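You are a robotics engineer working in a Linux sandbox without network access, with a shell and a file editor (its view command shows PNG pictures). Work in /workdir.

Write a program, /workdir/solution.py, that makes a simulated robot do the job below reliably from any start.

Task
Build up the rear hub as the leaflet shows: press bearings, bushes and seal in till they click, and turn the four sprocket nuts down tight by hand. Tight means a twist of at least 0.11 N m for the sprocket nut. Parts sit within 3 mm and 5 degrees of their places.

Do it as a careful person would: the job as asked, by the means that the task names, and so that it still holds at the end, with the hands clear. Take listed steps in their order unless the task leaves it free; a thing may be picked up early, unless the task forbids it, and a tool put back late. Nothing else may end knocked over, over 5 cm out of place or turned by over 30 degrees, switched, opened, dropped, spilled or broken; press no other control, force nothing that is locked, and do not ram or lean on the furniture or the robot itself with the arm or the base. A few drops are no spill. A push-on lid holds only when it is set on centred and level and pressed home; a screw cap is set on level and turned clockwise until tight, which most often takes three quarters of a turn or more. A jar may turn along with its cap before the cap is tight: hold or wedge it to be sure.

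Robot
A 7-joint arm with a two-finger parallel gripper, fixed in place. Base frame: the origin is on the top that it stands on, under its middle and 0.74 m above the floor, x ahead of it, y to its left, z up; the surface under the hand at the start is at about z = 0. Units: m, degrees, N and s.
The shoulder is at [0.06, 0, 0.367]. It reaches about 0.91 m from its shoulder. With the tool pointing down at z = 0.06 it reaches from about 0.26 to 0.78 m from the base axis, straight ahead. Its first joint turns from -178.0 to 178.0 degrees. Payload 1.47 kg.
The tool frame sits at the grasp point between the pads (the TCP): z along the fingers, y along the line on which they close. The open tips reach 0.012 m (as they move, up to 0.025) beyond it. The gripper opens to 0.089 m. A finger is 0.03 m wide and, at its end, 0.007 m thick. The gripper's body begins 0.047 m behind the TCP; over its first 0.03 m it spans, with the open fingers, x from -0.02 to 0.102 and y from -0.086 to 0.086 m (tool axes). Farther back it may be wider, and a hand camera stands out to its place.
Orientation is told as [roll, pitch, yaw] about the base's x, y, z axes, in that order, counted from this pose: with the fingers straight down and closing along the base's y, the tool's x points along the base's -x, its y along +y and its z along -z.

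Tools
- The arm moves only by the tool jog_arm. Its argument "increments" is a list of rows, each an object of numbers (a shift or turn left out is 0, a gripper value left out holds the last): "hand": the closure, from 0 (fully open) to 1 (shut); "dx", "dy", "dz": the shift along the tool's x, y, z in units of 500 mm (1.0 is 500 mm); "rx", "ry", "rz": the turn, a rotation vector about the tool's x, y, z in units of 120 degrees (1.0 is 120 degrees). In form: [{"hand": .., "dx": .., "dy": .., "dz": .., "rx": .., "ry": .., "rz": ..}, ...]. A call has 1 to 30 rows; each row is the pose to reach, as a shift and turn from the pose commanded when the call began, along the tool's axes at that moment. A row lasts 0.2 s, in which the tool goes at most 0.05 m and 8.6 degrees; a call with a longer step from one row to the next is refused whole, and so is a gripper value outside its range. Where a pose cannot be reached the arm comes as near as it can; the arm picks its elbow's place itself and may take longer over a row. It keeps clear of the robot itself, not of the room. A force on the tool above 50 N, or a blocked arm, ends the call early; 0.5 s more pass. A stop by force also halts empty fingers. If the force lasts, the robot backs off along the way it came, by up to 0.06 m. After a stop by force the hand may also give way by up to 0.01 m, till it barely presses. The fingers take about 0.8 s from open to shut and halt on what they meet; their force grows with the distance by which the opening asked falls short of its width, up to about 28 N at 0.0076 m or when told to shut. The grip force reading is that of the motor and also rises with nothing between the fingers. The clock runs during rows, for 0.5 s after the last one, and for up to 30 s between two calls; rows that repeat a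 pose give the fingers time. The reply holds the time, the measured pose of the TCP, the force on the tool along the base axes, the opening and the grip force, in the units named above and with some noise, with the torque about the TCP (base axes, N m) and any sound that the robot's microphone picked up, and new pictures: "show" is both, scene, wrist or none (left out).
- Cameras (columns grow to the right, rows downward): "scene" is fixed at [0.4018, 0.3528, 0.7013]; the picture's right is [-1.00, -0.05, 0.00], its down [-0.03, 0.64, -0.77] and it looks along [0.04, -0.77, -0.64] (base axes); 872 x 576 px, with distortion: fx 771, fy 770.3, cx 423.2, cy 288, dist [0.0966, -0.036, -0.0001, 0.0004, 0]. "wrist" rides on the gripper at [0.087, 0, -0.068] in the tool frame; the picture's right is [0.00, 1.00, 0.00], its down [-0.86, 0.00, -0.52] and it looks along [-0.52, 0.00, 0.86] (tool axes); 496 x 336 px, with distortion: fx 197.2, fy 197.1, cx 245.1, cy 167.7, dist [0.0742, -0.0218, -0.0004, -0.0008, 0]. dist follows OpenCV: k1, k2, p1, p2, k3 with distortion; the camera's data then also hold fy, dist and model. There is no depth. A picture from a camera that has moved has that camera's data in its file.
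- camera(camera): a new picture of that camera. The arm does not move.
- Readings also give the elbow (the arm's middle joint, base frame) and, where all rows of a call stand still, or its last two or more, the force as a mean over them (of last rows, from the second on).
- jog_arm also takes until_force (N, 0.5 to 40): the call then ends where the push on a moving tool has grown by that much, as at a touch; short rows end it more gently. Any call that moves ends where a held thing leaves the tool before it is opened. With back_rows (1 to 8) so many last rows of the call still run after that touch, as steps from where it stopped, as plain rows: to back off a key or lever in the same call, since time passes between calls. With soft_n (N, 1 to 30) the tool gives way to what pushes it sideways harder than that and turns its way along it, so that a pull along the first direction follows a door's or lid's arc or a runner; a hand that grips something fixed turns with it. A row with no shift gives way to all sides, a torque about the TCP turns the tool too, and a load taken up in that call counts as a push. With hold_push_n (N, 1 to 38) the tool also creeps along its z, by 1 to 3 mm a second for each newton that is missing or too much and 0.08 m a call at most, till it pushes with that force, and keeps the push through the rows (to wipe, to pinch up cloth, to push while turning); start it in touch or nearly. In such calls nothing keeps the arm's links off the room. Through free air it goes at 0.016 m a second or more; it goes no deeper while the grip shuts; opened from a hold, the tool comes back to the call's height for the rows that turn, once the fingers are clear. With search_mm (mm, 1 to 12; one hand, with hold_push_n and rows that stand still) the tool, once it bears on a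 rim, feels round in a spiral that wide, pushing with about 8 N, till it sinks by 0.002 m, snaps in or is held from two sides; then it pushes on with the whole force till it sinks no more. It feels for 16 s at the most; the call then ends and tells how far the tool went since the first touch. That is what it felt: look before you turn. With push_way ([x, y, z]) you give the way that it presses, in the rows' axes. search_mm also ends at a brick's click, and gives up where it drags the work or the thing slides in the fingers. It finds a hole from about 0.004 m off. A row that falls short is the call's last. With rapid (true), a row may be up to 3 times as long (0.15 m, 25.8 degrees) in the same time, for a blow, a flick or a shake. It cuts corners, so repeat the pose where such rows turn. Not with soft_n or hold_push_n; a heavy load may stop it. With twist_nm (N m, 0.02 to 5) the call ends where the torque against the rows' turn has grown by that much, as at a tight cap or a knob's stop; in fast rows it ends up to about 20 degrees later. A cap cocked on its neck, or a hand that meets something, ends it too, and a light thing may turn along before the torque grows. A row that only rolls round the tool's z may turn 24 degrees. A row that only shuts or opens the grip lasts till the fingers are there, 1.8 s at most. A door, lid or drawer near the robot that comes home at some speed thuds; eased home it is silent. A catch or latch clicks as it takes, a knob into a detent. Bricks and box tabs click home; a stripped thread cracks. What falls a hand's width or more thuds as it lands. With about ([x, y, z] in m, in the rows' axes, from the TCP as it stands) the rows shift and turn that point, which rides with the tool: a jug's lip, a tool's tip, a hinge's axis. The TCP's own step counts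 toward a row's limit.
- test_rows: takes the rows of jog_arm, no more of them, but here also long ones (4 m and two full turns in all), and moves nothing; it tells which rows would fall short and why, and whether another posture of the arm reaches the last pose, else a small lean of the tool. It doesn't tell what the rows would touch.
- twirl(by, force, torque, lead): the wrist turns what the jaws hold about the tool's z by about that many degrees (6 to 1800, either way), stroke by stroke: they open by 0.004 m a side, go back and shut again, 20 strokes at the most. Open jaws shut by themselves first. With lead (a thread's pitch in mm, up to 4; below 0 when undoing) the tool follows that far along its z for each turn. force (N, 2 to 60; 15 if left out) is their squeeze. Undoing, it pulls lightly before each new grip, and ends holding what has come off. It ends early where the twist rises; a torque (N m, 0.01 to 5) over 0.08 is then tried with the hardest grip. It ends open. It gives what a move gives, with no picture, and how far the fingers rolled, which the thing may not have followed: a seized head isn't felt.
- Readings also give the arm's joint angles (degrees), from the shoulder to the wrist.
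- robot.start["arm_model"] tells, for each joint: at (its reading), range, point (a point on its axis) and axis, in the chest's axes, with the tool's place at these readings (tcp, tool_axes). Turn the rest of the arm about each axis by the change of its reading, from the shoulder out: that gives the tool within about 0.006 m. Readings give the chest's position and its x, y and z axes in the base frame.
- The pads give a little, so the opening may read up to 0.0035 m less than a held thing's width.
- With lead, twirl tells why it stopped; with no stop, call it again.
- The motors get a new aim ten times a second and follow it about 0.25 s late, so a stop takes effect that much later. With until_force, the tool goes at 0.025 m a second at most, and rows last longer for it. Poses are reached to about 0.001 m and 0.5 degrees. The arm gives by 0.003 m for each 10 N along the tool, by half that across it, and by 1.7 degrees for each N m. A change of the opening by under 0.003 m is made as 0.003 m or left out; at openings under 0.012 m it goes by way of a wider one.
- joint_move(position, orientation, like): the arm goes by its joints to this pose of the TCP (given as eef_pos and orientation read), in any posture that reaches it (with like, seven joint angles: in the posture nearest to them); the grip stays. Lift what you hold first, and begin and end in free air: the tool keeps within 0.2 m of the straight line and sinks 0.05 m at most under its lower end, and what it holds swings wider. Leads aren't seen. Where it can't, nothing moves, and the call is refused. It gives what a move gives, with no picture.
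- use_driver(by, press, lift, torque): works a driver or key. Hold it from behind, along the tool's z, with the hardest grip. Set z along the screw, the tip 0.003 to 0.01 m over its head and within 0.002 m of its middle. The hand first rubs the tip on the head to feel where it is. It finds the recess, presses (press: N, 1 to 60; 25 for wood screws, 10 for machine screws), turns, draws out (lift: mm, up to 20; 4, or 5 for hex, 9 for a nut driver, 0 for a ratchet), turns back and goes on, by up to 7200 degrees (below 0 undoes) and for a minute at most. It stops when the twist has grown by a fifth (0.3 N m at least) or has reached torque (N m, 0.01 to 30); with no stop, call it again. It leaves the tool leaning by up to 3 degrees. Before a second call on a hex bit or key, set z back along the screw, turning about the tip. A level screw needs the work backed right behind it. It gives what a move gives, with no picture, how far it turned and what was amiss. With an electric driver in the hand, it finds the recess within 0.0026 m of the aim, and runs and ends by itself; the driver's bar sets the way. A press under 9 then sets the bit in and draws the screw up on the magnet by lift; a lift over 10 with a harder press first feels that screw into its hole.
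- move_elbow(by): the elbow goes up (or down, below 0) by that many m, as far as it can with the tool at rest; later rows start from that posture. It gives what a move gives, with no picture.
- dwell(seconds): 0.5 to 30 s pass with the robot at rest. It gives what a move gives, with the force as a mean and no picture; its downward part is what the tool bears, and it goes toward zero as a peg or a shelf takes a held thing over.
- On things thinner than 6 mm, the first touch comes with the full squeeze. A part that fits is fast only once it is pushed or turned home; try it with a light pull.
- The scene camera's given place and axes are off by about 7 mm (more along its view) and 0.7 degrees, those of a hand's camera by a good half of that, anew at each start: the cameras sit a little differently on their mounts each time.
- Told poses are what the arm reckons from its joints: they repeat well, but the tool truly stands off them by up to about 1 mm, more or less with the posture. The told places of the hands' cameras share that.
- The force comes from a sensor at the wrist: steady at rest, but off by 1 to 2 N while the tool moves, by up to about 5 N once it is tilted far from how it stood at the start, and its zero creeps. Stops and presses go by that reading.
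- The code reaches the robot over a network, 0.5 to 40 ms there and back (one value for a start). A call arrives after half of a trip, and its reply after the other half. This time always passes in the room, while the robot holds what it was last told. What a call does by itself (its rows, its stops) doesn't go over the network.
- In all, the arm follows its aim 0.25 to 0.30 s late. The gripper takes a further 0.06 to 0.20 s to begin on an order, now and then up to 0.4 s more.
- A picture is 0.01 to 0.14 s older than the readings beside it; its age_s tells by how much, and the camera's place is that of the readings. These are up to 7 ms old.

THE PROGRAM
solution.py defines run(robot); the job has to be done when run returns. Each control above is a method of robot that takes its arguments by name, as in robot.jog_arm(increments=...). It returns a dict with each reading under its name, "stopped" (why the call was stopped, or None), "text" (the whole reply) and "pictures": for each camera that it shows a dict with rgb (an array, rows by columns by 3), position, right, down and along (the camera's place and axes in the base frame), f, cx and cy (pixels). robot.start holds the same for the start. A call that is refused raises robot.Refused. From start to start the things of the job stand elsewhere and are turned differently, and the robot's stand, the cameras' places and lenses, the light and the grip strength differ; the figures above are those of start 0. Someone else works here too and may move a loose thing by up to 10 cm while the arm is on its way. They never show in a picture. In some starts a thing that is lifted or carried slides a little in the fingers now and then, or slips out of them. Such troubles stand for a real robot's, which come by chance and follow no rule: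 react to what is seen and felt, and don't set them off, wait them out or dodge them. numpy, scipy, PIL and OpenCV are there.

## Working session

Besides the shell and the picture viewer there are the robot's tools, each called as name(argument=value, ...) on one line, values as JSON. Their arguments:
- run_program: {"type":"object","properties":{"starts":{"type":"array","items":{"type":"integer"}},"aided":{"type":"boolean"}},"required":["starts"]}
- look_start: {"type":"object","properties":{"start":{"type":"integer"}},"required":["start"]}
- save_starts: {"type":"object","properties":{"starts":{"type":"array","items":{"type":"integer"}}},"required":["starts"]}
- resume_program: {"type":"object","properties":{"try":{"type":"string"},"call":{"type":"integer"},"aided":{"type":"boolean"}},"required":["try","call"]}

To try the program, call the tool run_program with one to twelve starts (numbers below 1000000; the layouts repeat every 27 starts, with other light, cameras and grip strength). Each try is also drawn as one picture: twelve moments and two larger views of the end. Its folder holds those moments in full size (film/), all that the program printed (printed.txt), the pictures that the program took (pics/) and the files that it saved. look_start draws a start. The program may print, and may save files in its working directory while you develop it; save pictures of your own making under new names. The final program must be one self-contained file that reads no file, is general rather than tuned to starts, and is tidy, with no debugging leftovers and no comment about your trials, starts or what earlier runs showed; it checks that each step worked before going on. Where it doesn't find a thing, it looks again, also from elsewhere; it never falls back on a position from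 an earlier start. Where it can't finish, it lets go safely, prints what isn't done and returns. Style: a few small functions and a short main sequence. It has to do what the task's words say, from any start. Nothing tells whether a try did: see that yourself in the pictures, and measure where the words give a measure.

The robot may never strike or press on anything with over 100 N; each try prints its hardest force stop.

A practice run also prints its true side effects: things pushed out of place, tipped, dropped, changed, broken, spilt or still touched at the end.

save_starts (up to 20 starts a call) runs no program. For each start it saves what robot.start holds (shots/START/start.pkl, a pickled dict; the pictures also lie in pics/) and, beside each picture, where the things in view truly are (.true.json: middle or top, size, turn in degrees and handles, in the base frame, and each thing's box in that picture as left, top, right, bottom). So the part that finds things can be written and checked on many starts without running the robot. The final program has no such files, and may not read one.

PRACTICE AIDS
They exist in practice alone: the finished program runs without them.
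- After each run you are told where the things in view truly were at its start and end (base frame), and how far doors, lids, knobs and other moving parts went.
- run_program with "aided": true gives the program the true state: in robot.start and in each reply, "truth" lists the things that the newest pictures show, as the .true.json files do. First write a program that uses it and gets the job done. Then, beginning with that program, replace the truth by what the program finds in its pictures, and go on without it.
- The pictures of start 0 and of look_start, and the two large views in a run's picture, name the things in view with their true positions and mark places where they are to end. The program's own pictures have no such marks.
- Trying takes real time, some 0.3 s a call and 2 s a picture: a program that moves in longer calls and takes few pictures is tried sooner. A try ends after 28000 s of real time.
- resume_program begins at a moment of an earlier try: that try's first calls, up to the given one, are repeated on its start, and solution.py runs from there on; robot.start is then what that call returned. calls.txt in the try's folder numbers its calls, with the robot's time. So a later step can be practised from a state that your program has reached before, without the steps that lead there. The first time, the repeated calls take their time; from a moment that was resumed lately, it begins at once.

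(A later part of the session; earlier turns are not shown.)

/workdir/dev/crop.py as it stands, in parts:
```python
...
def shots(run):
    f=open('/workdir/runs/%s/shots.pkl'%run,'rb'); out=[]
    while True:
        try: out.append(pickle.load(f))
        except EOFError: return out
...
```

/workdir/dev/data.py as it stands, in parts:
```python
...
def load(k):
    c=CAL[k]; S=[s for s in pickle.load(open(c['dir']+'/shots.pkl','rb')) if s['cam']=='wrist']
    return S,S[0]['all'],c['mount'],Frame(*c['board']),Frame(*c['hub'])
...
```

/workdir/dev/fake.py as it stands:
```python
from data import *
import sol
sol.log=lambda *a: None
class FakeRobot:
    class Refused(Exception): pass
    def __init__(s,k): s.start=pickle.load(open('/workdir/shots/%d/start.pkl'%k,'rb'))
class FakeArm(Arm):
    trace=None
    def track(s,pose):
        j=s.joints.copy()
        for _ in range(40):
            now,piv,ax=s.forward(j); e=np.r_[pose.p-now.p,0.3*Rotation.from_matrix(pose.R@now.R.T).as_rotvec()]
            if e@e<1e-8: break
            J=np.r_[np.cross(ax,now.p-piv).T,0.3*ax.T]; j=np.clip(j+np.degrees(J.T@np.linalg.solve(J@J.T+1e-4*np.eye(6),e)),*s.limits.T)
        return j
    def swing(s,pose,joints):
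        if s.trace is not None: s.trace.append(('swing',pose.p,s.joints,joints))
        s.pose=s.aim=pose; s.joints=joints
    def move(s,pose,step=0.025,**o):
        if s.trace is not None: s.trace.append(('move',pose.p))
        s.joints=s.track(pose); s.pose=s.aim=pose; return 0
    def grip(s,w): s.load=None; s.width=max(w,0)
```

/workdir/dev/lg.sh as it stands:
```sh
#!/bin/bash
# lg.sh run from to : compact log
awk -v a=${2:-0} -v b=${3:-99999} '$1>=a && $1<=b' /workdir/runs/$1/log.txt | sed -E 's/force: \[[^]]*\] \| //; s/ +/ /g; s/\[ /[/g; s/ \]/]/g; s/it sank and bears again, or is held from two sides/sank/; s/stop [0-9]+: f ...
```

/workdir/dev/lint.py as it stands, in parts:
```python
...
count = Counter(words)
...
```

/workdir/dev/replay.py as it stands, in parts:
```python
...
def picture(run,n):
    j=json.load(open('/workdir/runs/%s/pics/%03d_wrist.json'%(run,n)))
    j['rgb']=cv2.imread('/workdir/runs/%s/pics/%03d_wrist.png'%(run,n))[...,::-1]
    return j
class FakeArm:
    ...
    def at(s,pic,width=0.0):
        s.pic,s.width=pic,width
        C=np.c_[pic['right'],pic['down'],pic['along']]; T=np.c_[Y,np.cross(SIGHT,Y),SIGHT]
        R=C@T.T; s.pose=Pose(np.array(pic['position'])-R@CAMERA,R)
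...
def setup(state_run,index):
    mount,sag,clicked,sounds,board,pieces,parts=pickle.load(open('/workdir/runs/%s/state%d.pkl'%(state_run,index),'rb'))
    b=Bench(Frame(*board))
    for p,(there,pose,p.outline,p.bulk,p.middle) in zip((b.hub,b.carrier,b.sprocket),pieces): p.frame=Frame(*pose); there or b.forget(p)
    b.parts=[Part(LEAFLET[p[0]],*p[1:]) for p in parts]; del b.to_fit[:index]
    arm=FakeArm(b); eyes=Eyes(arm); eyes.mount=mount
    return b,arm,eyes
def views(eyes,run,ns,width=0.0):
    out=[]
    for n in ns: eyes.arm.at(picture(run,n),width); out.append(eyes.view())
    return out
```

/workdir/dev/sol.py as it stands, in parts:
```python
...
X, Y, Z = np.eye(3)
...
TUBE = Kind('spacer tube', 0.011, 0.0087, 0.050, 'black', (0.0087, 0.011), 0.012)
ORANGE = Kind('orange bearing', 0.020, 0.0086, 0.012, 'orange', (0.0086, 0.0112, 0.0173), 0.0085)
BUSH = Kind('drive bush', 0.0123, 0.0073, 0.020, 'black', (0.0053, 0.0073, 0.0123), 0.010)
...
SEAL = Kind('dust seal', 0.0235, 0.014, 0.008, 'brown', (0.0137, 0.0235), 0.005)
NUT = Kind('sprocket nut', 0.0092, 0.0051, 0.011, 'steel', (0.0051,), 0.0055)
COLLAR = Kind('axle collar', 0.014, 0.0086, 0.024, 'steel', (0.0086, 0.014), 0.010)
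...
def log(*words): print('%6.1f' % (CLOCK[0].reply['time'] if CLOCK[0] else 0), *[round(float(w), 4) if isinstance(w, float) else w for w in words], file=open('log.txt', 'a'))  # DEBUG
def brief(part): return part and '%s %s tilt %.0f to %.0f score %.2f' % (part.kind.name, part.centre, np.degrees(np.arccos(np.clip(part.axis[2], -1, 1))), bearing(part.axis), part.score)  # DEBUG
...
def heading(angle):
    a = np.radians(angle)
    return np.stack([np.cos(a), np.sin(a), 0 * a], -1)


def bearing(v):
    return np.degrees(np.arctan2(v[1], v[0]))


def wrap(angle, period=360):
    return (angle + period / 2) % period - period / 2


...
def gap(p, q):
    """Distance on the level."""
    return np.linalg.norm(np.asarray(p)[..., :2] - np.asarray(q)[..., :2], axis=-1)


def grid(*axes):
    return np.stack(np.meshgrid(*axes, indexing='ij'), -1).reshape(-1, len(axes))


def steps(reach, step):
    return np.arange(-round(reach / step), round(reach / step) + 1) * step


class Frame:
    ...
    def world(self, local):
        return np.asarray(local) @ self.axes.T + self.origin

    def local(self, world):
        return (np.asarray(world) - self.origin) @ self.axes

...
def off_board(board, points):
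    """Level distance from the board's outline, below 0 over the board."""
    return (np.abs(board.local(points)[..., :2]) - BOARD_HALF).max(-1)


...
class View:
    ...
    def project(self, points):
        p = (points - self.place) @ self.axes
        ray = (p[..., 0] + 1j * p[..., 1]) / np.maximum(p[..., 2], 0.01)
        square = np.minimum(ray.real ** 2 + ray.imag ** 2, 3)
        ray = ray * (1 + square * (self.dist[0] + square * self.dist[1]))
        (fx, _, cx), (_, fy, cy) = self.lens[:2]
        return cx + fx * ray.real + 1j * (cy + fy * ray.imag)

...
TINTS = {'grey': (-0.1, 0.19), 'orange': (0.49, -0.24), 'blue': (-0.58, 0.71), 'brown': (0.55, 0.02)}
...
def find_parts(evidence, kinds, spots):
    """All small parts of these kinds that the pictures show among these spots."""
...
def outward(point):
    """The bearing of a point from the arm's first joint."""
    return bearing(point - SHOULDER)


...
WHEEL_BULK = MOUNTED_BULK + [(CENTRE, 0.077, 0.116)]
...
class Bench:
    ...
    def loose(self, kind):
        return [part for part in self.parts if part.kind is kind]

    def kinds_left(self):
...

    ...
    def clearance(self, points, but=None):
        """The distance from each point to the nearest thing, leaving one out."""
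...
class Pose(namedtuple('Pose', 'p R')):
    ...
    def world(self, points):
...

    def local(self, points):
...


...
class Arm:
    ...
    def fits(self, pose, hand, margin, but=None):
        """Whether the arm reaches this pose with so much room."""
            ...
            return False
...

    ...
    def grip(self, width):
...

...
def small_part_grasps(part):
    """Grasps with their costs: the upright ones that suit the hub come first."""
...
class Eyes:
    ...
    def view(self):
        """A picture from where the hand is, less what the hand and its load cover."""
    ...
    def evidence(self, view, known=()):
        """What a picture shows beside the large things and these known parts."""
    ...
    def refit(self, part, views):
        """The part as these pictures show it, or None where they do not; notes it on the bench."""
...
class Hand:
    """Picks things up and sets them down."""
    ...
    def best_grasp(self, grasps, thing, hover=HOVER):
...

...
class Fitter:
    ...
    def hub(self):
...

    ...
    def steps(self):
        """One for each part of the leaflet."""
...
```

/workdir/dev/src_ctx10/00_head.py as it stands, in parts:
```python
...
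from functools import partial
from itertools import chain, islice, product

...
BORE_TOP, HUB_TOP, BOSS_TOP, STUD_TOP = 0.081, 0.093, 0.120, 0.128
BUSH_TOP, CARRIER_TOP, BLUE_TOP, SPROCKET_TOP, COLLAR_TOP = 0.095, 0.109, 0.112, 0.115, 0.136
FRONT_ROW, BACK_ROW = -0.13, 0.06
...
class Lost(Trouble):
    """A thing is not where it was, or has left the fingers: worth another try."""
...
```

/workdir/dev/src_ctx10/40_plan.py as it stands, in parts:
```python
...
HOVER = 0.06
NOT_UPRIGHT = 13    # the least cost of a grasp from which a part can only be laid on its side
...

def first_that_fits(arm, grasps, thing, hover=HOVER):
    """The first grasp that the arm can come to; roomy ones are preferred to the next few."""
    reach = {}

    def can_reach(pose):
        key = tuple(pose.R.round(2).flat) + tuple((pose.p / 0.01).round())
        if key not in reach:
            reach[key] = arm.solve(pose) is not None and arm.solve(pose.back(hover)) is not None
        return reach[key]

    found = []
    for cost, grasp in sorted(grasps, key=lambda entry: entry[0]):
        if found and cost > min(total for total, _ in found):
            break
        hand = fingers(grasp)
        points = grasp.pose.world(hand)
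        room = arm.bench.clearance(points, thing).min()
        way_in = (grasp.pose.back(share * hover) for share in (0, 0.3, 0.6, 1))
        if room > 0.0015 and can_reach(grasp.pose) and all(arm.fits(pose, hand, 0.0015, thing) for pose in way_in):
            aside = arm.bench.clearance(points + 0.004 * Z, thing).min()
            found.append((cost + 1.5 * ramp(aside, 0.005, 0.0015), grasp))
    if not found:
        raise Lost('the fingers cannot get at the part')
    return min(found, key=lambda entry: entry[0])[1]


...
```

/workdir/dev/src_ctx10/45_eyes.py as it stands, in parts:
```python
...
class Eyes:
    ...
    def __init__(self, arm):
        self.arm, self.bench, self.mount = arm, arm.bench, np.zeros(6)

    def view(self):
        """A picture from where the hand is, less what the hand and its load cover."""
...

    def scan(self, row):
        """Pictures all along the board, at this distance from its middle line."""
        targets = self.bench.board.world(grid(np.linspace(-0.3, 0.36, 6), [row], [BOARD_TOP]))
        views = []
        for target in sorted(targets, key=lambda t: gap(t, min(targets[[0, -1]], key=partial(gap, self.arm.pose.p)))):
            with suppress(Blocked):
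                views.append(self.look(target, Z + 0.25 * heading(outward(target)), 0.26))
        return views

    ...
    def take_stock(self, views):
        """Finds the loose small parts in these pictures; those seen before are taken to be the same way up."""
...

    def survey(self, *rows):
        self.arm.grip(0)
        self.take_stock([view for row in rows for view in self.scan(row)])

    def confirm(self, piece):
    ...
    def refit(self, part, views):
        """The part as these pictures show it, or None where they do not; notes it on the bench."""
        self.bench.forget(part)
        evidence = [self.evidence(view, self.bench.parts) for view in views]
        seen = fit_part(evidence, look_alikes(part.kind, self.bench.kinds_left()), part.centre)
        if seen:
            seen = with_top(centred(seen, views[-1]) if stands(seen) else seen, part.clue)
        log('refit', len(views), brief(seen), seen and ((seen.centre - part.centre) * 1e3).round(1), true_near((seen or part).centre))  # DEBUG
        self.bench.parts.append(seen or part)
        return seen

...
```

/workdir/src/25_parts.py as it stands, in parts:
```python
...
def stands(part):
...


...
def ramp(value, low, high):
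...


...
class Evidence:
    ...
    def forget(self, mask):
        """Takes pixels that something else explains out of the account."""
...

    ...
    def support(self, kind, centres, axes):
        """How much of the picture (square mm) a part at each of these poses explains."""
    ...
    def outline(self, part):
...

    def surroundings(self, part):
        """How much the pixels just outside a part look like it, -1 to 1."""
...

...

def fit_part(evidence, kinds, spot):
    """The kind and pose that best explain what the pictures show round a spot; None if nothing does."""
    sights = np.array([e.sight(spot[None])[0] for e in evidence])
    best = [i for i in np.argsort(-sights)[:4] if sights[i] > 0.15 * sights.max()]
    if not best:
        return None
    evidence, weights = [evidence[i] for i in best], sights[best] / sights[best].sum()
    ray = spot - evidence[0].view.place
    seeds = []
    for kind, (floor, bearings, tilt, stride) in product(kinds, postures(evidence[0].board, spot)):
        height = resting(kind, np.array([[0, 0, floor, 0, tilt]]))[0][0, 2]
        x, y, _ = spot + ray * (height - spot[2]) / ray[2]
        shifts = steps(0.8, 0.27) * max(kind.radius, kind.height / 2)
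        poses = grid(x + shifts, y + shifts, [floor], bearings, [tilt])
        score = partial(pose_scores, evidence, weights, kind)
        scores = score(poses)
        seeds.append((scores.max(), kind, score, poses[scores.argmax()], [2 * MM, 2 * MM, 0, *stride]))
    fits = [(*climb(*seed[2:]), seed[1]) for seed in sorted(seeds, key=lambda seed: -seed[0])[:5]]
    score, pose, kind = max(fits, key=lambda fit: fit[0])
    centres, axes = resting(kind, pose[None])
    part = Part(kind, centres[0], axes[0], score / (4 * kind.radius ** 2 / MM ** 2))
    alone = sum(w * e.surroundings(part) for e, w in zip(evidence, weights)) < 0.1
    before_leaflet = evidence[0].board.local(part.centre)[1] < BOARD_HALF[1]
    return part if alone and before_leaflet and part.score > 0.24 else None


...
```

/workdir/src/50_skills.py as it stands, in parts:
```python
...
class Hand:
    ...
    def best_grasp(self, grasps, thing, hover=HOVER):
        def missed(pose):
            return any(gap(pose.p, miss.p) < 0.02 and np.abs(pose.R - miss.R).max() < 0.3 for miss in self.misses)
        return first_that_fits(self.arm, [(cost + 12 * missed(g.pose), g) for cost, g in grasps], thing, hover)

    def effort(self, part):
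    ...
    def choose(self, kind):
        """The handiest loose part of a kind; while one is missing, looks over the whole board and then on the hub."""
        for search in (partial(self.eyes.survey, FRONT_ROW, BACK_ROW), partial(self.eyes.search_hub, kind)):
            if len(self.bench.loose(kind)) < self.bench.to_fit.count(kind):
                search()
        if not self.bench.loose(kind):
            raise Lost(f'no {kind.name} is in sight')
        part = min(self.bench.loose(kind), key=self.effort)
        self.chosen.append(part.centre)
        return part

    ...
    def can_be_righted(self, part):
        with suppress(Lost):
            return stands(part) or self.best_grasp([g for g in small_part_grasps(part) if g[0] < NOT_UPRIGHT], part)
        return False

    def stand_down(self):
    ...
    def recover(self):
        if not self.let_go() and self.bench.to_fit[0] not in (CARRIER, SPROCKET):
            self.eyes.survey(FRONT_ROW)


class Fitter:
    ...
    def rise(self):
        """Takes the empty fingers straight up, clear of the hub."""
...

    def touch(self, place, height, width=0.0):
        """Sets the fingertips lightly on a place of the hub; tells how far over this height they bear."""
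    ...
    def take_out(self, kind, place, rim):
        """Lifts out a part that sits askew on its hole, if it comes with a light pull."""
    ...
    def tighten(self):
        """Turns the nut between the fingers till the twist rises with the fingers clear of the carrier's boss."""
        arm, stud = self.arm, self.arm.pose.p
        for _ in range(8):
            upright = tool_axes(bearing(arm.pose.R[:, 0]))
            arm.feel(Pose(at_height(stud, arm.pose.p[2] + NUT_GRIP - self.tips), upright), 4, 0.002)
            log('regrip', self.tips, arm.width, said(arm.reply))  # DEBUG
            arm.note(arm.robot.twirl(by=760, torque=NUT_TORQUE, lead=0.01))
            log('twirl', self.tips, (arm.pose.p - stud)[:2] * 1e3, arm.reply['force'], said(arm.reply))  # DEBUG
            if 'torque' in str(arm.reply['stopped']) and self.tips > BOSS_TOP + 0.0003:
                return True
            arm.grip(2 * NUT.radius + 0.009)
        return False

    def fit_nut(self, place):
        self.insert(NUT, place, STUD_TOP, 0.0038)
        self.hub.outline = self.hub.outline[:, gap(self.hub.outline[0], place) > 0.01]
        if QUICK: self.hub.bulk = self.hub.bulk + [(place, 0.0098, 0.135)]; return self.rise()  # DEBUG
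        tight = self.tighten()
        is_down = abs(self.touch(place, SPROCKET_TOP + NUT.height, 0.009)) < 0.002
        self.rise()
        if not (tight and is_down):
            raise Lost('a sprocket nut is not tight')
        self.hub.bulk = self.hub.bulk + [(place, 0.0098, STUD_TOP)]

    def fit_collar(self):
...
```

```bash
cd /workdir/dev; python - <<'E'
import pickle,numpy as np,cv2
rows=pickle.load(open('tints.pkl','rb'))
im=np.full((450,1000,3),255,np.uint8)
for k,c in (('orange',(0,140,255)),('brown',(30,30,120))):
    for s,r,b,l,L,d in rows[k]:
        cv2.circle(im,(int(r*700),int(150-b*600)),2,c,-1)
        cv2.circle(im,(500+int(r*700),int(440-l*330)),2,c,-1)
for r in (0.1,0.2,0.3,0.4,0.5,0.6):
    for o in (0,500): cv2.putText(im,str(r),(o+int(r*700)-10,445),0,0.4,(0,0,0))
for b in (0.2,0.1,0,-0.1,-0.2,-0.3,-0.4): cv2.putText(im,str(b),(0,int(154-b*600)),0,0.4,(0,0,0))
for l in (0.4,0.6,0.8,1,1.2): cv2.putText(im,str(l),(500,int(444-l*330)),0,0.4,(0,0,0))
cv2.imwrite('o.png',im)
E
```

```text
(no output)
```

View /workdir/dev/o.png

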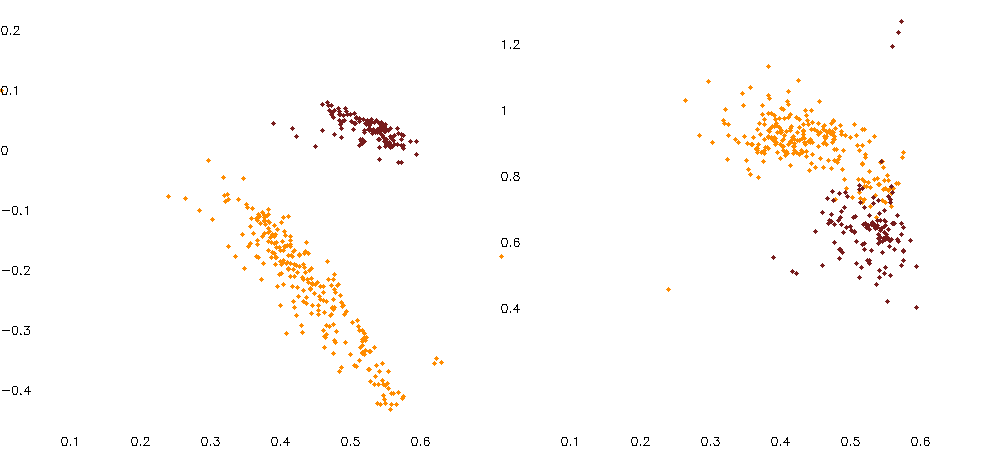

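```bash
cd /workdir/dev; cat > t_tint.py <<'E'
from replay import *
from crop import shots
import os
sol.log=lambda *a: None
options={'old':{'orange': (0.49, -0.24),'brown': (0.55, 0.02)},'a':{'orange': (0.42, -0.19),'brown': (0.53, 0.04)},'b':{'orange': (0.39, -0.21),'brown': (0.55, 0.06)}}
res={k:{'orange':[],'brown':[]} for k in options}
def cases():
    b,arm,eyes=setup('040_start133',1)
    yield '133',b,eyes,views(eyes,'038_start133',[88,90,92,94,97,99,101,103,106,108]),{'orange':np.array([0.424,0.475,0.024]),'brown':np.array([0.557,0.559,0.022])}
    for run in sorted(glob.glob('/workdir/runs/03[4-7]_*')):
        r=os.path.basename(run)
        if not os.path.exists(run+'/state0.pkl'): continue
        b,arm,eyes=setup(r,0); S=shots(r)[3:9]; vs=[]
        for s in S: arm.at(s); vs.append(eyes.view())
        T={}
        for s in S:
            for t in s['truth']:
                for k in ('orange','brown'):
                    if k in t['name']: T[k]=np.array(t['centre'])
        yield r,b,eyes,vs,T
for name,b,eyes,vs,T in cases():
    line=name
    for o,t in options.items():
        TINTS.update(t); ev=[eyes.evidence(v) for v in vs]
        spots=b.board.world(grid(steps(0.48,0.003),steps(0.24,0.003)-0.08,[0]))
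        found=find_parts(ev,[ORANGE,SEAL],spots)
        for k,kind in (('orange',ORANGE),('brown',SEAL)):
            f=[p for p in found if p.kind is kind]
            good=[p for p in f if k in T and np.linalg.norm(p.centre-T[k])<0.004]
            res[o][k].append(good[0].score if good else 0)
            line+=' | %s %s %s'%(o,'%.2f'%good[0].score if good else 'MISS','+%d'%(len(f)-len(good)) if len(f)>len(good) else '')
    print(line,flush=True)
for o in res:
    for k in res[o]: print(o,k,np.percentile(res[o][k],[0,5,25,50,100]).round(2))
E
OMP_NUM_THREADS=1 timeout 560 python t_tint.py 2>&1 | tail -48
```

```text
133 | old MISS  | old 0.64  | a 0.36  | a 0.60  | b 0.37  | b 0.57 
034_start30 | old 0.41  | old 0.80  | a 0.50  | a 0.73  | b 0.51  | b 0.70 
034_start33 | old 0.41  | old 0.74  | a 0.53  | a 0.70  | b 0.53  | b 0.68 
034_start35 | old 0.42  | old 0.72  | a 0.49  | a 0.67  | b 0.50  | b 0.65 
034_start37 | old 0.34  | old 0.73  | a 0.48  | a 0.68  | b 0.48  | b 0.64 
034_start39 | old 0.39  | old 0.69  | a 0.49  | a 0.69  | b 0.49  | b 0.66 
034_start43 | old 0.28  | old 0.74  | a 0.40  | a 0.68  | b 0.40  | b 0.64 
034_start45 | old 0.34  | old 0.61  | a 0.48  | a 0.58  | b 0.49  | b 0.55 
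034_start47 | old 0.34  | old 0.76  | a 0.48  | a 0.69  | b 0.48  | b 0.65 
034_start49 | old 0.44  | old 0.81  | a 0.51  | a 0.80  | b 0.51  | b 0.78 
034_start5 | old 0.43  | old 0.72  | a 0.52  | a 0.69  | b 0.52  | b 0.67 
034_start50 | old 0.35  | old 0.81  | a 0.47  | a 0.81  | b 0.47  | b 0.79 
034_start56 | old 0.34  | old 0.75  | a 0.48  | a 0.70  | b 0.48  | b 0.66 
035_start100 | old 0.39  | old 0.70  | a 0.47  | a 0.64  | b 0.47  | b 0.62 
035_start101 | old 0.44  | old 0.77  | a 0.51  | a 0.72  | b 0.51  | b 0.70 
035_start102 | old 0.43  | old 0.71  | a 0.54  | a 0.67  | b 0.54  | b 0.64 
035_start103 | old 0.42  | old 0.80  | a 0.52  | a 0.80  | b 0.52  | b 0.79 
035_start104 | old 0.38  | old 0.83  | a 0.48  | a 0.82  | b 0.49  | b 0.79 
035_start105 | old 0.38  | old 0.77  | a 0.48  | a 0.78  | b 0.49  | b 0.77 
035_start106 | old 0.35  | old 0.77  | a 0.41  | a 0.73  | b 0.41  | b 0.71 
035_start107 | old 0.30  | old 0.72  | a 0.45  | a 0.74  | b 0.46  | b 0.69 
035_start108 | old 0.48  | old 0.56  | a 0.57  | a 0.55  | b 0.57  | b 0.53 
035_start109 | old 0.40  | old 0.65  | a 0.51  | a 0.63  | b 0.51  | b 0.61 
035_start110 | old 0.48  | old 0.49  | a 0.57  | a 0.47  | b 0.57  | b 0.46 
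035_start111 | old 0.39  | old 0.70  | a 0.49  | a 0.60  | b 0.50  | b 0.58 
037_start112 | old 0.32  | old 0.73  | a 0.38  | a 0.68  | b 0.38  | b 0.66 
037_start113 | old 0.42  | old 0.77  | a 0.52  | a 0.72  | b 0.53  | b 0.70 
037_start114 | old 0.37  | old 0.75  | a 0.45  | a 0.72  | b 0.45  | b 0.71 
037_start115 | old 0.41  | old 0.85  | a 0.51  | a 0.78  | b 0.51  | b 0.75 
037_start116 | old 0.41  | old 0.73  | a 0.49  | a 0.67  | b 0.49  | b 0.64 
037_start117 | old 0.33  | old 0.69  | a 0.44  | a 0.63  | b 0.44  | b 0.60 
037_start118 | old 0.33  | old 0.70  | a 0.48  | a 0.63  | b 0.48  | b 0.60 
037_start119 | old 0.36  | old 0.65  | a 0.50  | a 0.62  | b 0.50  | b 0.59 
037_start120 | old 0.30  | old 0.70  | a 0.44  | a 0.68  | b 0.44  | b 0.65 
037_start121 | old 0.39  | old 0.76  | a 0.50  | a 0.73  | b 0.50  | b 0.71 
037_start122 | old 0.40  | old 0.78  | a 0.50  | a 0.70  | b 0.50  | b 0.67 
037_start123 | old 0.44  | old 0.83  | a 0.51  | a 0.84  | b 0.51  | b 0.82 
old orange [0.   0.29 0.34 0.39 0.48]
old brown [0.49 0.6  0.7  0.73 0.85]
a orange [0.36 0.39 0.47 0.49 0.57]
a brown [0.47 0.57 0.64 0.69 0.84]
b orange [0.37 0.4  0.47 0.49 0.57]
b brown [0.46 0.54 0.62 0.66 0.82]
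```

```bash
cd /workdir; grep camera runs/038_start125/calls.txt | awk '$2>150 && $2<520 {printf "%s@%s ",$1,$2}'; echo; ls runs/038_start125/pics | grep png | tr '\n' ' ' | sed 's/_wrist.png//g' | cut -c1-700; echo; W=170 dev/lg.sh 040_start134 30 110 | grep -v -E "refused|posture" | cut -c1-170 | head -50
```

```text
104@157.7 120@182.2 127@192.4 129@193.8 131@195.2 133@196.5 135@197.9 137@199.3 140@207.8 152@225.4 158@234.0 174@263.6 187@284.9 193@294.3 207@317.6 210@321.2 234@373.9 240@383.7 256@415.6 266@432.4 272@441.2 286@463.8 290@468.4 
000_scene.png 000 003 006 009 011 013 016 018 020 022 025 027 030 042 051 065 072 093 100 120 127 146 154 156 158 160 162 165 168 182 188 207 221 228 243 246 273 279 297 307 314 329 333 359 365 391 397 426 442 444 448 460 467 495 497 500 502 504 506 508 510 512 514 518 520 522 524 526 528 530 532 535 537 539 541 543 545 547 549 552 554 556 558 560 562 564 567 570 572 574 576 578 580 582 584 587 589 591 593 595 597 599 601 604 627 634 662 669 

 36.9 confirm rear hub 0.7308 [0.0007 0.1104 -0.1557] yaw 4.0025 [true ar hub off [-0.4 0.6 -56.] tilt 0 yaw -176.0]
 44.1 touch off 0.3249 F
 45.6 grasp [0. 0. 0.038] facing 0.0 tilt 0.0 0.035 None
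 51.1 refit 1 drive bush [0.4262 -0.1409 0.028] tilt 0 to 0 score 1.11 [-16.7 4.8 -15.] [true r tube off [-15.8 6.1 -15.] tilt 0 yaw 107.0]
 51.1 AGAIN the spacer tube is not where it was
 61.2 blue bearing [0.7417 -0.0874 0.025] tilt 0 to 0 score 0.41
 61.2 orange bearing [0.6355 -0.0857 0.024] tilt 0 to 0 score 0.30
 61.2 dust seal [0.8429 -0.0885 0.022] tilt 0 to 0 score 0.72
 61.2 sprocket nut [0.4471 -0.2119 0.0055] tilt 0 to 0 score 1.52
 61.2 axle collar [0.3878 -0.1615 0.03] tilt 0 to 0 score 1.06
 61.2 sprocket nut [0.3992 -0.2085 0.0055] tilt 0 to 0 score 1.35
 61.2 sprocket nut [0.3399 -0.2258 0.0055] tilt 180 to -180 score 1.66
 61.2 drive bush [0.6234 -0.1955 0.028] tilt 0 to 0 score 1.08
 61.2 drive bush [0.757 -0.1878 0.028] tilt 0 to 0 score 1.07
 61.2 drive bush [0.6966 -0.1564 0.028] tilt 0 to 0 score 1.16
 61.2 drive bush [0.8586 -0.1838 0.028] tilt 0 to 0 score 0.72
 61.2 sprocket nut [0.2664 -0.1497 0.0235] tilt 0 to 0 score 0.89
 61.2 spacer tube [0.4438 -0.1453 0.043] tilt 0 to 0 score 1.44
 67.6 confirm rear hub 0.7189 [-0.4325 -0.4201 0.0687] yaw 4.0711 [true ar hub off [-0.8 0.2 -56.] tilt 0 yaw -176.0]
 73.8 touch off 0.2 F
 74.6 grasp [0. 0. 0.038] facing -30.0 tilt 0.0 0.035 None
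 80.2 refit 1 spacer tube [0.4426 -0.1459 0.043] tilt 0 to 0 score 1.37 [-1.2 -0.5 0.] [true r tube off [0.6 1.1 0.] tilt 0 yaw 107.0]
 84.9 closed w 0.0216 27.8 [0.3, -0.5, -0.1]
 89.8 confirm rear hub 0.7046 [-0.2232 0.3684 0.0154] yaw 4.0865 [true ar hub off [-1. 0.6 -56.] tilt 0 yaw -176.0]
 95.6 lowered spacer tube sunk 2.992 force: [0.0, 0.1, -1.0]
 98.8 on, short 0.108 F
 100.6 == 1 orange bearing call 73
 100.6 grasp [0. 0. 0.0214] facing -30.0 tilt 0.0 0.053 None
 106.0 refit 1 orange bearing [0.6345 -0.0866 0.024] tilt 0 to 0 score 0.29 [-1. -0.9 0.] [true earing off [-0.5 0.4 0.] tilt 0 yaw 148.0]
```

```bash
cd /workdir; sed -i "s/'orange': (0.49, -0.24)/'orange': (0.42, -0.19)/; s/'brown': (0.55, 0.02)/'brown': (0.53, 0.04)/" src/25_parts.py; dev/build.sh; grep -E "camera|twirl" runs/038_start125/calls.txt | awk '$2>520 {printf "%s@%s%s ",$1,$2,($4=="twirl"?"T":"")}'; echo; python -c "
import json;print(json.load(open('runs/038_start125/pics/467_wrist.json')))"; cd dev; cat > t134.py <<'E'
from replay import *
from crop import shots
b,arm,eyes=setup('040_start134',0)
s=[s for s in shots('040_start134') if abs(s['time']-51.1)<0.2][0]
arm.at(s,s['width']); v=eyes.view()
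part=b.loose(TUBE)[0]; b.forget(part)
e=eyes.evidence(v,b.parts)
print(brief(part))
for kinds in ([TUBE],[BUSH],[NUT],[COLLAR]): print(brief(fit_part([e],kinds,part.centre)))
print(e.support(TUBE,part.centre[None],Z[None]), e.surroundings(part))
im=np.uint8(v.rgb).copy(); m=np.dstack([np.uint8(127+127*e.maps['black'])]*3)
o=v.project(e.outline(part))
for I in (im,m): cv2.polylines(I,[np.int32(np.c_[o.real,o.imag])],True,(255,0,0),1)
cv2.imwrite('o.png',np.hstack([im,m])[...,::-1])
E
python t134.py
```

```text
314@522.2 320@531.1 327@591.2T 330@642.6T 333@701.4T 343@718.4 349@726.9 356@786.0T 359@837.4T 362@887.4T 365@900.6T 375@922.7 388@944.7 390@947.8 394@953.0 406@973.9 413@985.2 420@1044.8T 423@1096.1T 426@1153.3T 429@1166.5T 438@1179.2 440@1182.4 443@1192.0 445@1193.3 447@1194.7 449@1196.0 451@1197.6 453@1199.0 455@1203.5 457@1206.6 460@1215.9 462@1217.2 464@1218.6 466@1220.0 468@1221.7 470@1223.1 472@1227.9 474@1231.0 477@1240.6 479@1241.9 481@1243.4 483@1244.8 485@1246.2 487@1247.7 489@1252.1 491@1255.2 494@1264.2 496@1265.7 498@1267.2 500@1268.6 502@1270.1 504@1271.5 506@1276.2 508@1279.3 511@1288.7 513@1289.9 515@1291.5 517@1292.8 519@1294.3 521@1295.7 523@1300.2 525@1303.4 528@1312.3 530@1313.6 532@1315.1 534@1316.4 536@1317.9 538@1319.2 540@1323.7 542@1326.8 545@1331.2 563@1360.3 570@1370.0 577@1430.5T 580@1481.9T 583@1530.5T 586@1543.8T 596@1560.0 603@1570.0 
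{'position': [0.4313, -0.3494, 0.258], 'right': [-0.6848, -0.7287, 0.0017], 'down': [-0.6245, 0.5881, 0.514], 'along': [-0.3756, 0.3509, -0.8578], 'f': 197.2, 'cx': 245.1, 'cy': 167.7, 'fy': 197.1, 'dist': [0.0742, -0.0218, -0.0004, -0.0008, 0], 'model': 'radial', 'age_s': 0.048}
spacer tube [ 0.4429 -0.1458  0.043 ] tilt 0 to 0 score 1.17
spacer tube [ 0.4421 -0.146   0.043 ] tilt 0 to 0 score 1.37
drive bush [ 0.4242 -0.1397  0.028 ] tilt 0 to 0 score 1.11
sprocket nut [ 0.4195 -0.1384  0.0235] tilt 0 to 0 score 0.94
axle collar [ 0.4278 -0.1409  0.03  ] tilt 0 to 0 score 0.59
[647.7711] -0.99339336
```

View /workdir/dev/o.png

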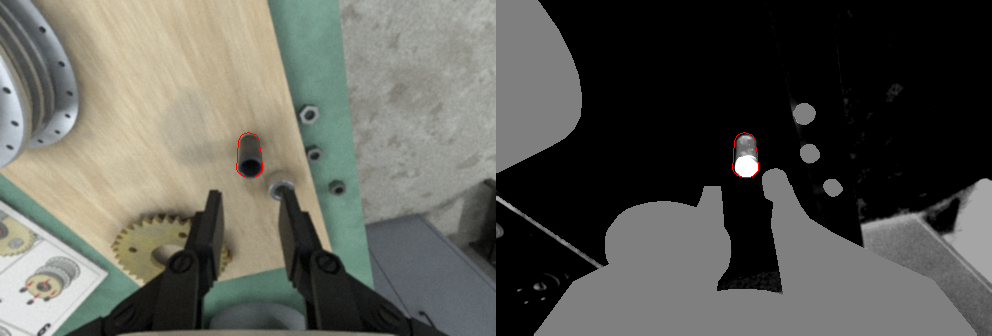

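```bash
cd /workdir/dev; sed -n 1,60p t_dry.py; ls ../shots | tr '\n' ' '
```

```text
from fake import *
import traceback
def dry(k):
    T,B=truth(k); b=Bench(B); arm=FakeArm(FakeRobot(k),b); msgs=[]
    g=lambda n:[t for t in T if n in t['name']][0]
    for p,n in ((b.hub,'rear hub'),(b.carrier,'sprocket carrier'),(b.sprocket,'gold')): p.frame=Frame(*g(n)['centre'][:2],g(n)['yaw'])
    for t in T:
        if t['name'] in NAMES:
            kind=NAMES[t['name']]; c=np.array(t['centre']); tl=t['tilt']
            out=B.local(c); out=B.axes@unit(out-np.clip(out,[*-BOARD_HALF,-1],[*BOARD_HALF,1])+1e-9)
            ax=Z if tl in (0,180) else heading(t["yaw"]+90+(45 if k==17 and kind is NUT else 0)) if tl==90 else np.cos(np.radians(tl))*Z+np.sin(np.radians(tl))*out
            if tl in (0,180,90): c[2]=(BOARD_TOP if off_board(B,c)<0 else 0)+(kind.radius if tl==90 else kind.height/2)
            p=Part(kind,c,ax,1); p=with_top(p,tumbled_top(B,p)); b.parts.append(p)
            if tl in (0,180) and (p.axis[2]<0)!=(tl==180): msgs.append('WRONG TOP '+kind.name)
    class E(Eyes):
        def view(s): return None
        def confirm(s,p): return True
        def refit(s,p,v): return p
    eyes=E(arm); arm.reply=dict(arm.reply,finger_force=28,stopped=None)
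    class H(Hand):
        def close_on(s,grasp,kind):
            arm.move(grasp.pose); arm.width=grasp.width
            if grasp.set_tilt is not None: msgs.append('%s:%.0f>%d'%(kind.name.split()[-1],np.degrees(np.arcsin(grasp.pose.R[2,0])),grasp.set_tilt))
            return True
    class F(Fitter):
        def set_in(s,kind,rim,depth):
            arm.move(arm.pose.shifted((rim+kind.height-kind.hold-depth-s.tips)*Z)); s.hand.release(arm.width+.008)
        def touch(s,*a): s.rise(); return 0
        def press(s,f): arm.sounds['snap']+=1
        def sink(s,*a): pass
        def nudge_down(s,*a): pass
    def feel(pose,force,step=0): arm.move(pose.shifted(0.002*Z) if step==0.001 else pose.shifted(0.008*Z) if force==3 else pose); return 0
    arm.feel=feel; sol.QUICK=True
    f=F(H(arm,eyes)); t0=time.time()
    for step in f.steps():
        try: step()
        except Trouble as e: msgs.append('FAIL %s: %s [%s]'%(b.to_fit[0].name,e,'>'.join(x.name for x in traceback.extract_tb(e.__traceback__)[2:]))); f.hand.release(0.03)
        del b.to_fit[0]
    return '%d (%.0fs) '%(k,time.time()-t0)+' '.join(msgs)
if __name__=='__main__':
    from multiprocessing import Pool
    for line in Pool(2).imap(dry,[int(a) for a in sys.argv[1:]] or range(27)): print(line,flush=True)
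0 1 10 11 12 13 14 15 16 17 18 19 2 20 21 22 23 24 25 26 27 28 29 3 30 31 32 33 34 35 36 37 38 39 4 5 6 7 70 8 9 
```

```bash
cd /workdir/dev; cat fake.py; cat > t125.py <<'E'
import replay
from replay import *
import fake
b,arm,eyes=setup('040_start125',13)if 0 else setup('040_start125',5)
del b.to_fit[:8]; b.forget(b.carrier); b.forget(b.sprocket); b.hub.bulk=WHEEL_BULK
b.parts=[p for p in b.parts if p.kind is COLLAR or (p.kind is NUT and p.centre[0]<0.06)]
A=fake.FakeArm(fake.FakeRobot(17),b); H=Hand(A,eyes)
print([brief(p) for p in b.parts])
tiles=[]
for ns in ([495,497],[512,514],[530,532],[547,549],[564,567],[582,584],[599,601]):
    part=b.loose(NUT)[0]
    vs=views(eyes,'038_start125',ns)
    part=eyes.refit(part,vs)
    print('  off board',off_board(b.board,part.centre), 'axis to board', wrap(bearing(part.axis)-b.board.yaw,180))
    try: g=H.best_grasp(small_part_grasps(part),part); print('  ok',g.pose.local(part.centre),np.degrees(np.arcsin(g.pose.R[2,0])),g.opening,g.set_tilt)
    except Lost as e: print('  ',e)
    col=[]
    for v in vs:
        px=v.project(part.centre); x,y=int(px.real),int(px.imag); im=cv2.resize(np.uint8(v.rgb)[y-24:y+24,x-24:x+24],None,fx=3,fy=3,interpolation=cv2.INTER_CUBIC)
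        col.append(im)
    tiles.append(np.vstack(col))
cv2.imwrite('o.png',np.hstack(tiles)[...,::-1])
E
python t125.py
```

```text
from data import *
import sol
sol.log=lambda *a: None
class FakeRobot:
    class Refused(Exception): pass
    def __init__(s,k): s.start=pickle.load(open('/workdir/shots/%d/start.pkl'%k,'rb'))
class FakeArm(Arm):
    trace=None
    def track(s,pose):
        j=s.joints.copy()
        for _ in range(40):
            now,piv,ax=s.forward(j); e=np.r_[pose.p-now.p,0.3*Rotation.from_matrix(pose.R@now.R.T).as_rotvec()]
            if e@e<1e-8: break
            J=np.r_[np.cross(ax,now.p-piv).T,0.3*ax.T]; j=np.clip(j+np.degrees(J.T@np.linalg.solve(J@J.T+1e-4*np.eye(6),e)),*s.limits.T)
        return j
    def swing(s,pose,joints):
        if s.trace is not None: s.trace.append(('swing',pose.p,s.joints,joints))
        s.pose=s.aim=pose; s.joints=joints
    def move(s,pose,step=0.025,**o):
        if s.trace is not None: s.trace.append(('move',pose.p))
        s.joints=s.track(pose); s.pose=s.aim=pose; return 0
    def grip(s,w): s.load=None; s.width=max(w,0)
['sprocket nut [ 0.0532 -0.2813  0.0092] tilt 90 to -129 score 0.98', 'axle collar [ 0.3111 -0.5229  0.03  ] tilt 0 to 0 score 1.07']
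  off board 0.008023179671589442 axis to board -77.59807391781248
   the fingers cannot get at the part
  off board 0.007846705826047212 axis to board -78.84807391781248
   the fingers cannot get at the part
  off board 0.008200863880252068 axis to board -78.84807391781248
   the fingers cannot get at the part
  off board 0.00820025869869187 axis to board -78.84807391781248
   the fingers cannot get at the part
  off board 0.00820025869869187 axis to board -77.59807391781248
   the fingers cannot get at the part
  off board 0.008023179671589442 axis to board -77.59807391781248
   the fingers cannot get at the part
  off board 0.00802378485314964 axis to board -80.09807391781248
  ok [-0.012  0.     0.022] 0.0 0.0254 60
```

View /workdir/dev/o.png

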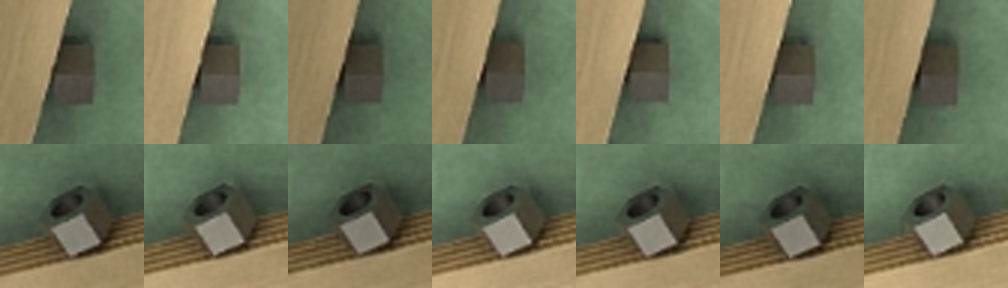

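```bash
cd /workdir; python - <<'E'
def sub(f,a,b):
    s=open(f).read(); assert s.count(a)==1,(f,a); open(f,'w').write(s.replace(a,b))
# nut
sub('src/50_skills.py','''        """Turns the nut between the fingers till the twist rises with the fingers clear of the carrier's boss."""
        arm, stud = self.arm, self.arm.pose.p
''','''        """Turns the nut between the fingers till the twist rises twice in a row, with them clear of the boss."""
        arm, stud, stops = self.arm, self.arm.pose.p, 0
''')
sub('src/50_skills.py','''            if 'torque' in str(arm.reply['stopped']) and self.tips > BOSS_TOP + 0.0003:
                return True
''','''            if arm.width < 0.02:
                self.rise()
                raise Lost('the sprocket nut has come off its stud')
            stops = stops + 1 if 'torque' in str(arm.reply['stopped']) else 0
            if stops > 1 and self.tips > BOSS_TOP + 0.0003:
                return True
''')
sub('src/50_skills.py','''        tight = self.tighten()
        is_down = abs(self.touch(place, SPROCKET_TOP + NUT.height, 0.009)) < 0.002
        self.rise()
        if not (tight and is_down):
            raise Lost('a sprocket nut is not tight')
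        self.hub.bulk = self.hub.bulk + [(place, 0.0098, STUD_TOP)]
''','''        for _ in range(2):
            if self.tighten() and self.touch(place, STUD_TOP) < 0.002:
                break
            self.take_out(NUT, place, STUD_TOP)
        else:
            self.faults.append('a sprocket nut is not tight')
        self.rise()
        self.hub.bulk = self.hub.bulk + [(place, 0.0098, STUD_TOP)]
''')
# grasp margin
sub('src/40_plan.py','''def first_that_fits(arm, grasps, thing, hover=HOVER):
    """The first grasp that the arm can come to; roomy ones are preferred to the next few."""''','''def first_that_fits(arm, grasps, thing, hover=HOVER, margin=0.0015):
    """The first grasp that the arm can come to, or None; roomy ones are preferred to the next few."""''')
sub('src/40_plan.py','''        if room > 0.0015 and can_reach(grasp.pose) and all(arm.fits(pose, hand, 0.0015, thing) for pose in way_in):
            aside = arm.bench.clearance(points + 0.004 * Z, thing).min()
            found.append((cost + 1.5 * ramp(aside, 0.005, 0.0015), grasp))
    if not found:
        raise Lost('the fingers cannot get at the part')
    return min(found, key=lambda entry: entry[0])[1]
''','''        if room > margin and can_reach(grasp.pose) and all(arm.fits(pose, hand, margin, thing) for pose in way_in):
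            aside = arm.bench.clearance(points + 0.004 * Z, thing).min()
            found.append((cost + 1.5 * ramp(aside, margin + 0.0035, margin), grasp))
    return min(found, key=lambda entry: entry[0])[1] if found else None
''')
sub('src/50_skills.py','''        def missed(pose):
            return any(gap(pose.p, miss.p) < 0.02 and np.abs(pose.R - miss.R).max() < 0.3 for miss in self.misses)
        return first_that_fits(self.arm, [(cost + 12 * missed(g.pose), g) for cost, g in grasps], thing, hover)
''','''        """The best grasp with room to spare, else one at which the fingers may graze something."""
        def missed(pose):
            return any(gap(pose.p, miss.p) < 0.02 and np.abs(pose.R - miss.R).max() < 0.3 for miss in self.misses)

        fitting = partial(first_that_fits, self.arm, [(cost + 12 * missed(g.pose), g) for cost, g in grasps], thing)
        grasp = fitting(hover) or fitting(hover, margin=-0.0005)
        if not grasp:
            raise Lost('the fingers cannot get at the part')
        return grasp
''')
sub('src/50_skills.py','''        with suppress(Lost):
            return stands(part) or self.best_grasp([g for g in small_part_grasps(part) if g[0] < NOT_UPRIGHT], part)
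        return False
''','''        righting = (entry for entry in small_part_grasps(part) if entry[0] < NOT_UPRIGHT)
        return stands(part) or first_that_fits(self.arm, righting, part)
''')
# kind prior
sub('src/25_parts.py','''def fit_part(evidence, kinds, spot):''','''def fit_part(evidence, kinds, spot, expected=None):''')
sub('src/25_parts.py','''    score, pose, kind = max(fits, key=lambda fit: fit[0])
''','''    score, pose, kind = max(fits, key=lambda fit: fit[0] * (1.15 if fit[2] is expected else 1))
''')
sub('src/45_eyes.py','''self.bench.kinds_left()), part.centre)''','''self.bench.kinds_left()), part.centre, part.kind)''')
# new viewpoints
sub('src/00_head.py','import chain, islice','import chain, cycle, islice')
sub('src/45_eyes.py','''        self.arm, self.bench, self.mount = arm, arm.bench, np.zeros(6)
''','''        self.arm, self.bench, self.mount = arm, arm.bench, np.zeros(6)
        self.ways = cycle((0, 90, -90, 180))
''')
sub('src/45_eyes.py','''    def scan(self, row):''','''    def scan(self, row, way=0):''')
sub('src/45_eyes.py','''Z + 0.25 * heading(outward(target)), 0.26))''','''Z + 0.25 * heading(outward(target) + way), 0.26))''')
sub('src/45_eyes.py','''    def survey(self, *rows):
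        self.arm.grip(0)
        self.take_stock([view for row in rows for view in self.scan(row)])
''','''    def survey(self):
        self.arm.grip(0)
        self.take_stock(self.scan(FRONT_ROW))

    def survey_all(self):
        """Looks over the whole board, each time from another side."""
        self.arm.grip(0)
        way = next(self.ways)
        self.take_stock(self.scan(FRONT_ROW, way) + self.scan(BACK_ROW, way))
''')
sub('src/50_skills.py','partial(self.eyes.survey, FRONT_ROW, BACK_ROW)','self.eyes.survey_all')
sub('src/50_skills.py','self.eyes.survey(FRONT_ROW)','self.eyes.survey()')
sub('src/50_skills.py',"log('twirl', self.tips,","log('twirl', self.tips, arm.width,")
E
dev/build.sh; dev/final.sh; cd dev; python t125.py; python - <<'E'
from replay import *
from crop import shots
b,arm,eyes=setup('040_start134',0)
s=[s for s in shots('040_start134') if abs(s['time']-51.1)<0.2][0]
arm.at(s,s['width']); v=eyes.view()
print(brief(eyes.refit(b.loose(TUBE)[0],[v])))
E
```

```text
1885 lines
['sprocket nut [ 0.0532 -0.2813  0.0092] tilt 90 to -129 score 0.98', 'axle collar [ 0.3111 -0.5229  0.03  ] tilt 0 to 0 score 1.07']
  off board 0.008023179671589442 axis to board -77.59807391781248
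  ok [-0.012  0.     0.022] -14.999999999999998 0.0314 60
  off board 0.007846705826047212 axis to board -78.84807391781248
  ok [-0.012 -0.     0.022] -14.999999999999998 0.0314 60
  off board 0.008200863880252068 axis to board -78.84807391781248
  ok [-0.012 -0.     0.022] -14.999999999999998 0.0314 60
  off board 0.00820025869869187 axis to board -78.84807391781248
  ok [-0.012 -0.     0.022] -14.999999999999998 0.0314 60
  off board 0.00820025869869187 axis to board -77.59807391781248
  ok [-0.012  0.     0.022] -14.999999999999998 0.0314 60
  off board 0.008023179671589442 axis to board -77.59807391781248
  ok [-0.012  0.     0.022] -14.999999999999998 0.0314 60
  off board 0.00802378485314964 axis to board -80.09807391781248
  ok [-0.012  0.     0.022] 0.0 0.0254 60
refit 1 spacer tube [ 0.4419 -0.1462  0.043 ] tilt 0 to 0 score 1.37 [-0.9 -0.5  0. ] 
spacer tube [ 0.4419 -0.1462  0.043 ] tilt 0 to 0 score 1.37
```

```bash
cd /workdir; python - <<'E'
def sub(f,a,b):
    s=open(f).read(); assert s.count(a)==1,(f,a); open(f,'w').write(s.replace(a,b))
sub('src/50_skills.py','''        fitting = partial(first_that_fits, self.arm, [(cost + 12 * missed(g.pose), g) for cost, g in grasps], thing)
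        grasp = fitting(hover) or fitting(hover, margin=-0.0005)
        if not grasp:
            raise Lost('the fingers cannot get at the part')
        return grasp
''','''        grasps = [(cost + 12 * missed(grasp.pose), grasp) for cost, grasp in grasps]
        for margin in (0.0015, 0.0005, -0.0005):
            grasp = first_that_fits(self.arm, grasps, thing, hover, margin)
            if grasp:
                return grasp
        raise Lost('the fingers cannot get at the part')
''')
E
dev/build.sh; cd dev; python t125.py | grep -v off; OMP_NUM_THREADS=1 timeout 500 python t_dry.py 17 4 11 8 | cut -c1-250; ./build.sh 'QUICK=False'
```

```text
['sprocket nut [ 0.0532 -0.2813  0.0092] tilt 90 to -129 score 0.98', 'axle collar [ 0.3111 -0.5229  0.03  ] tilt 0 to 0 score 1.07']
  ok [-0.012 -0.     0.022] -5.000000000000001 0.0254 60
  ok [-0.012  0.     0.022] -10.0 0.0254 60
  ok [-0.012  0.     0.022] -10.0 0.0254 60
  ok [-0.012  0.     0.022] -10.0 0.0254 60
  ok [-0.012 -0.     0.022] -10.0 0.0254 60
  ok [-0.012 -0.     0.022] -5.000000000000001 0.0254 60
  ok [-0.012  0.     0.022] 0.0 0.0254 60
17 (28s) bush:30>30 carrier:0>0 seal:20>15 sprocket:0>0 nut:60>-30 nut:35>-30 nut:-10>60
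4 (19s) tube:-30>60 bush:20>20 carrier:0>0 sprocket:0>0 nut:-15>-10 collar:-30>55
11 (26s) bush:30>30 carrier:0>0 seal:20>45 sprocket:0>0 nut:60>-30 nut:-10>60 nut:-10>60 collar:-30>55
8 (25s) bush:30>30 bush:-20>60 bush:-30>60 bush:-20>60 carrier:0>0 seal:10>5 sprocket:0>0 nut:0>0 nut:-15>-10
```

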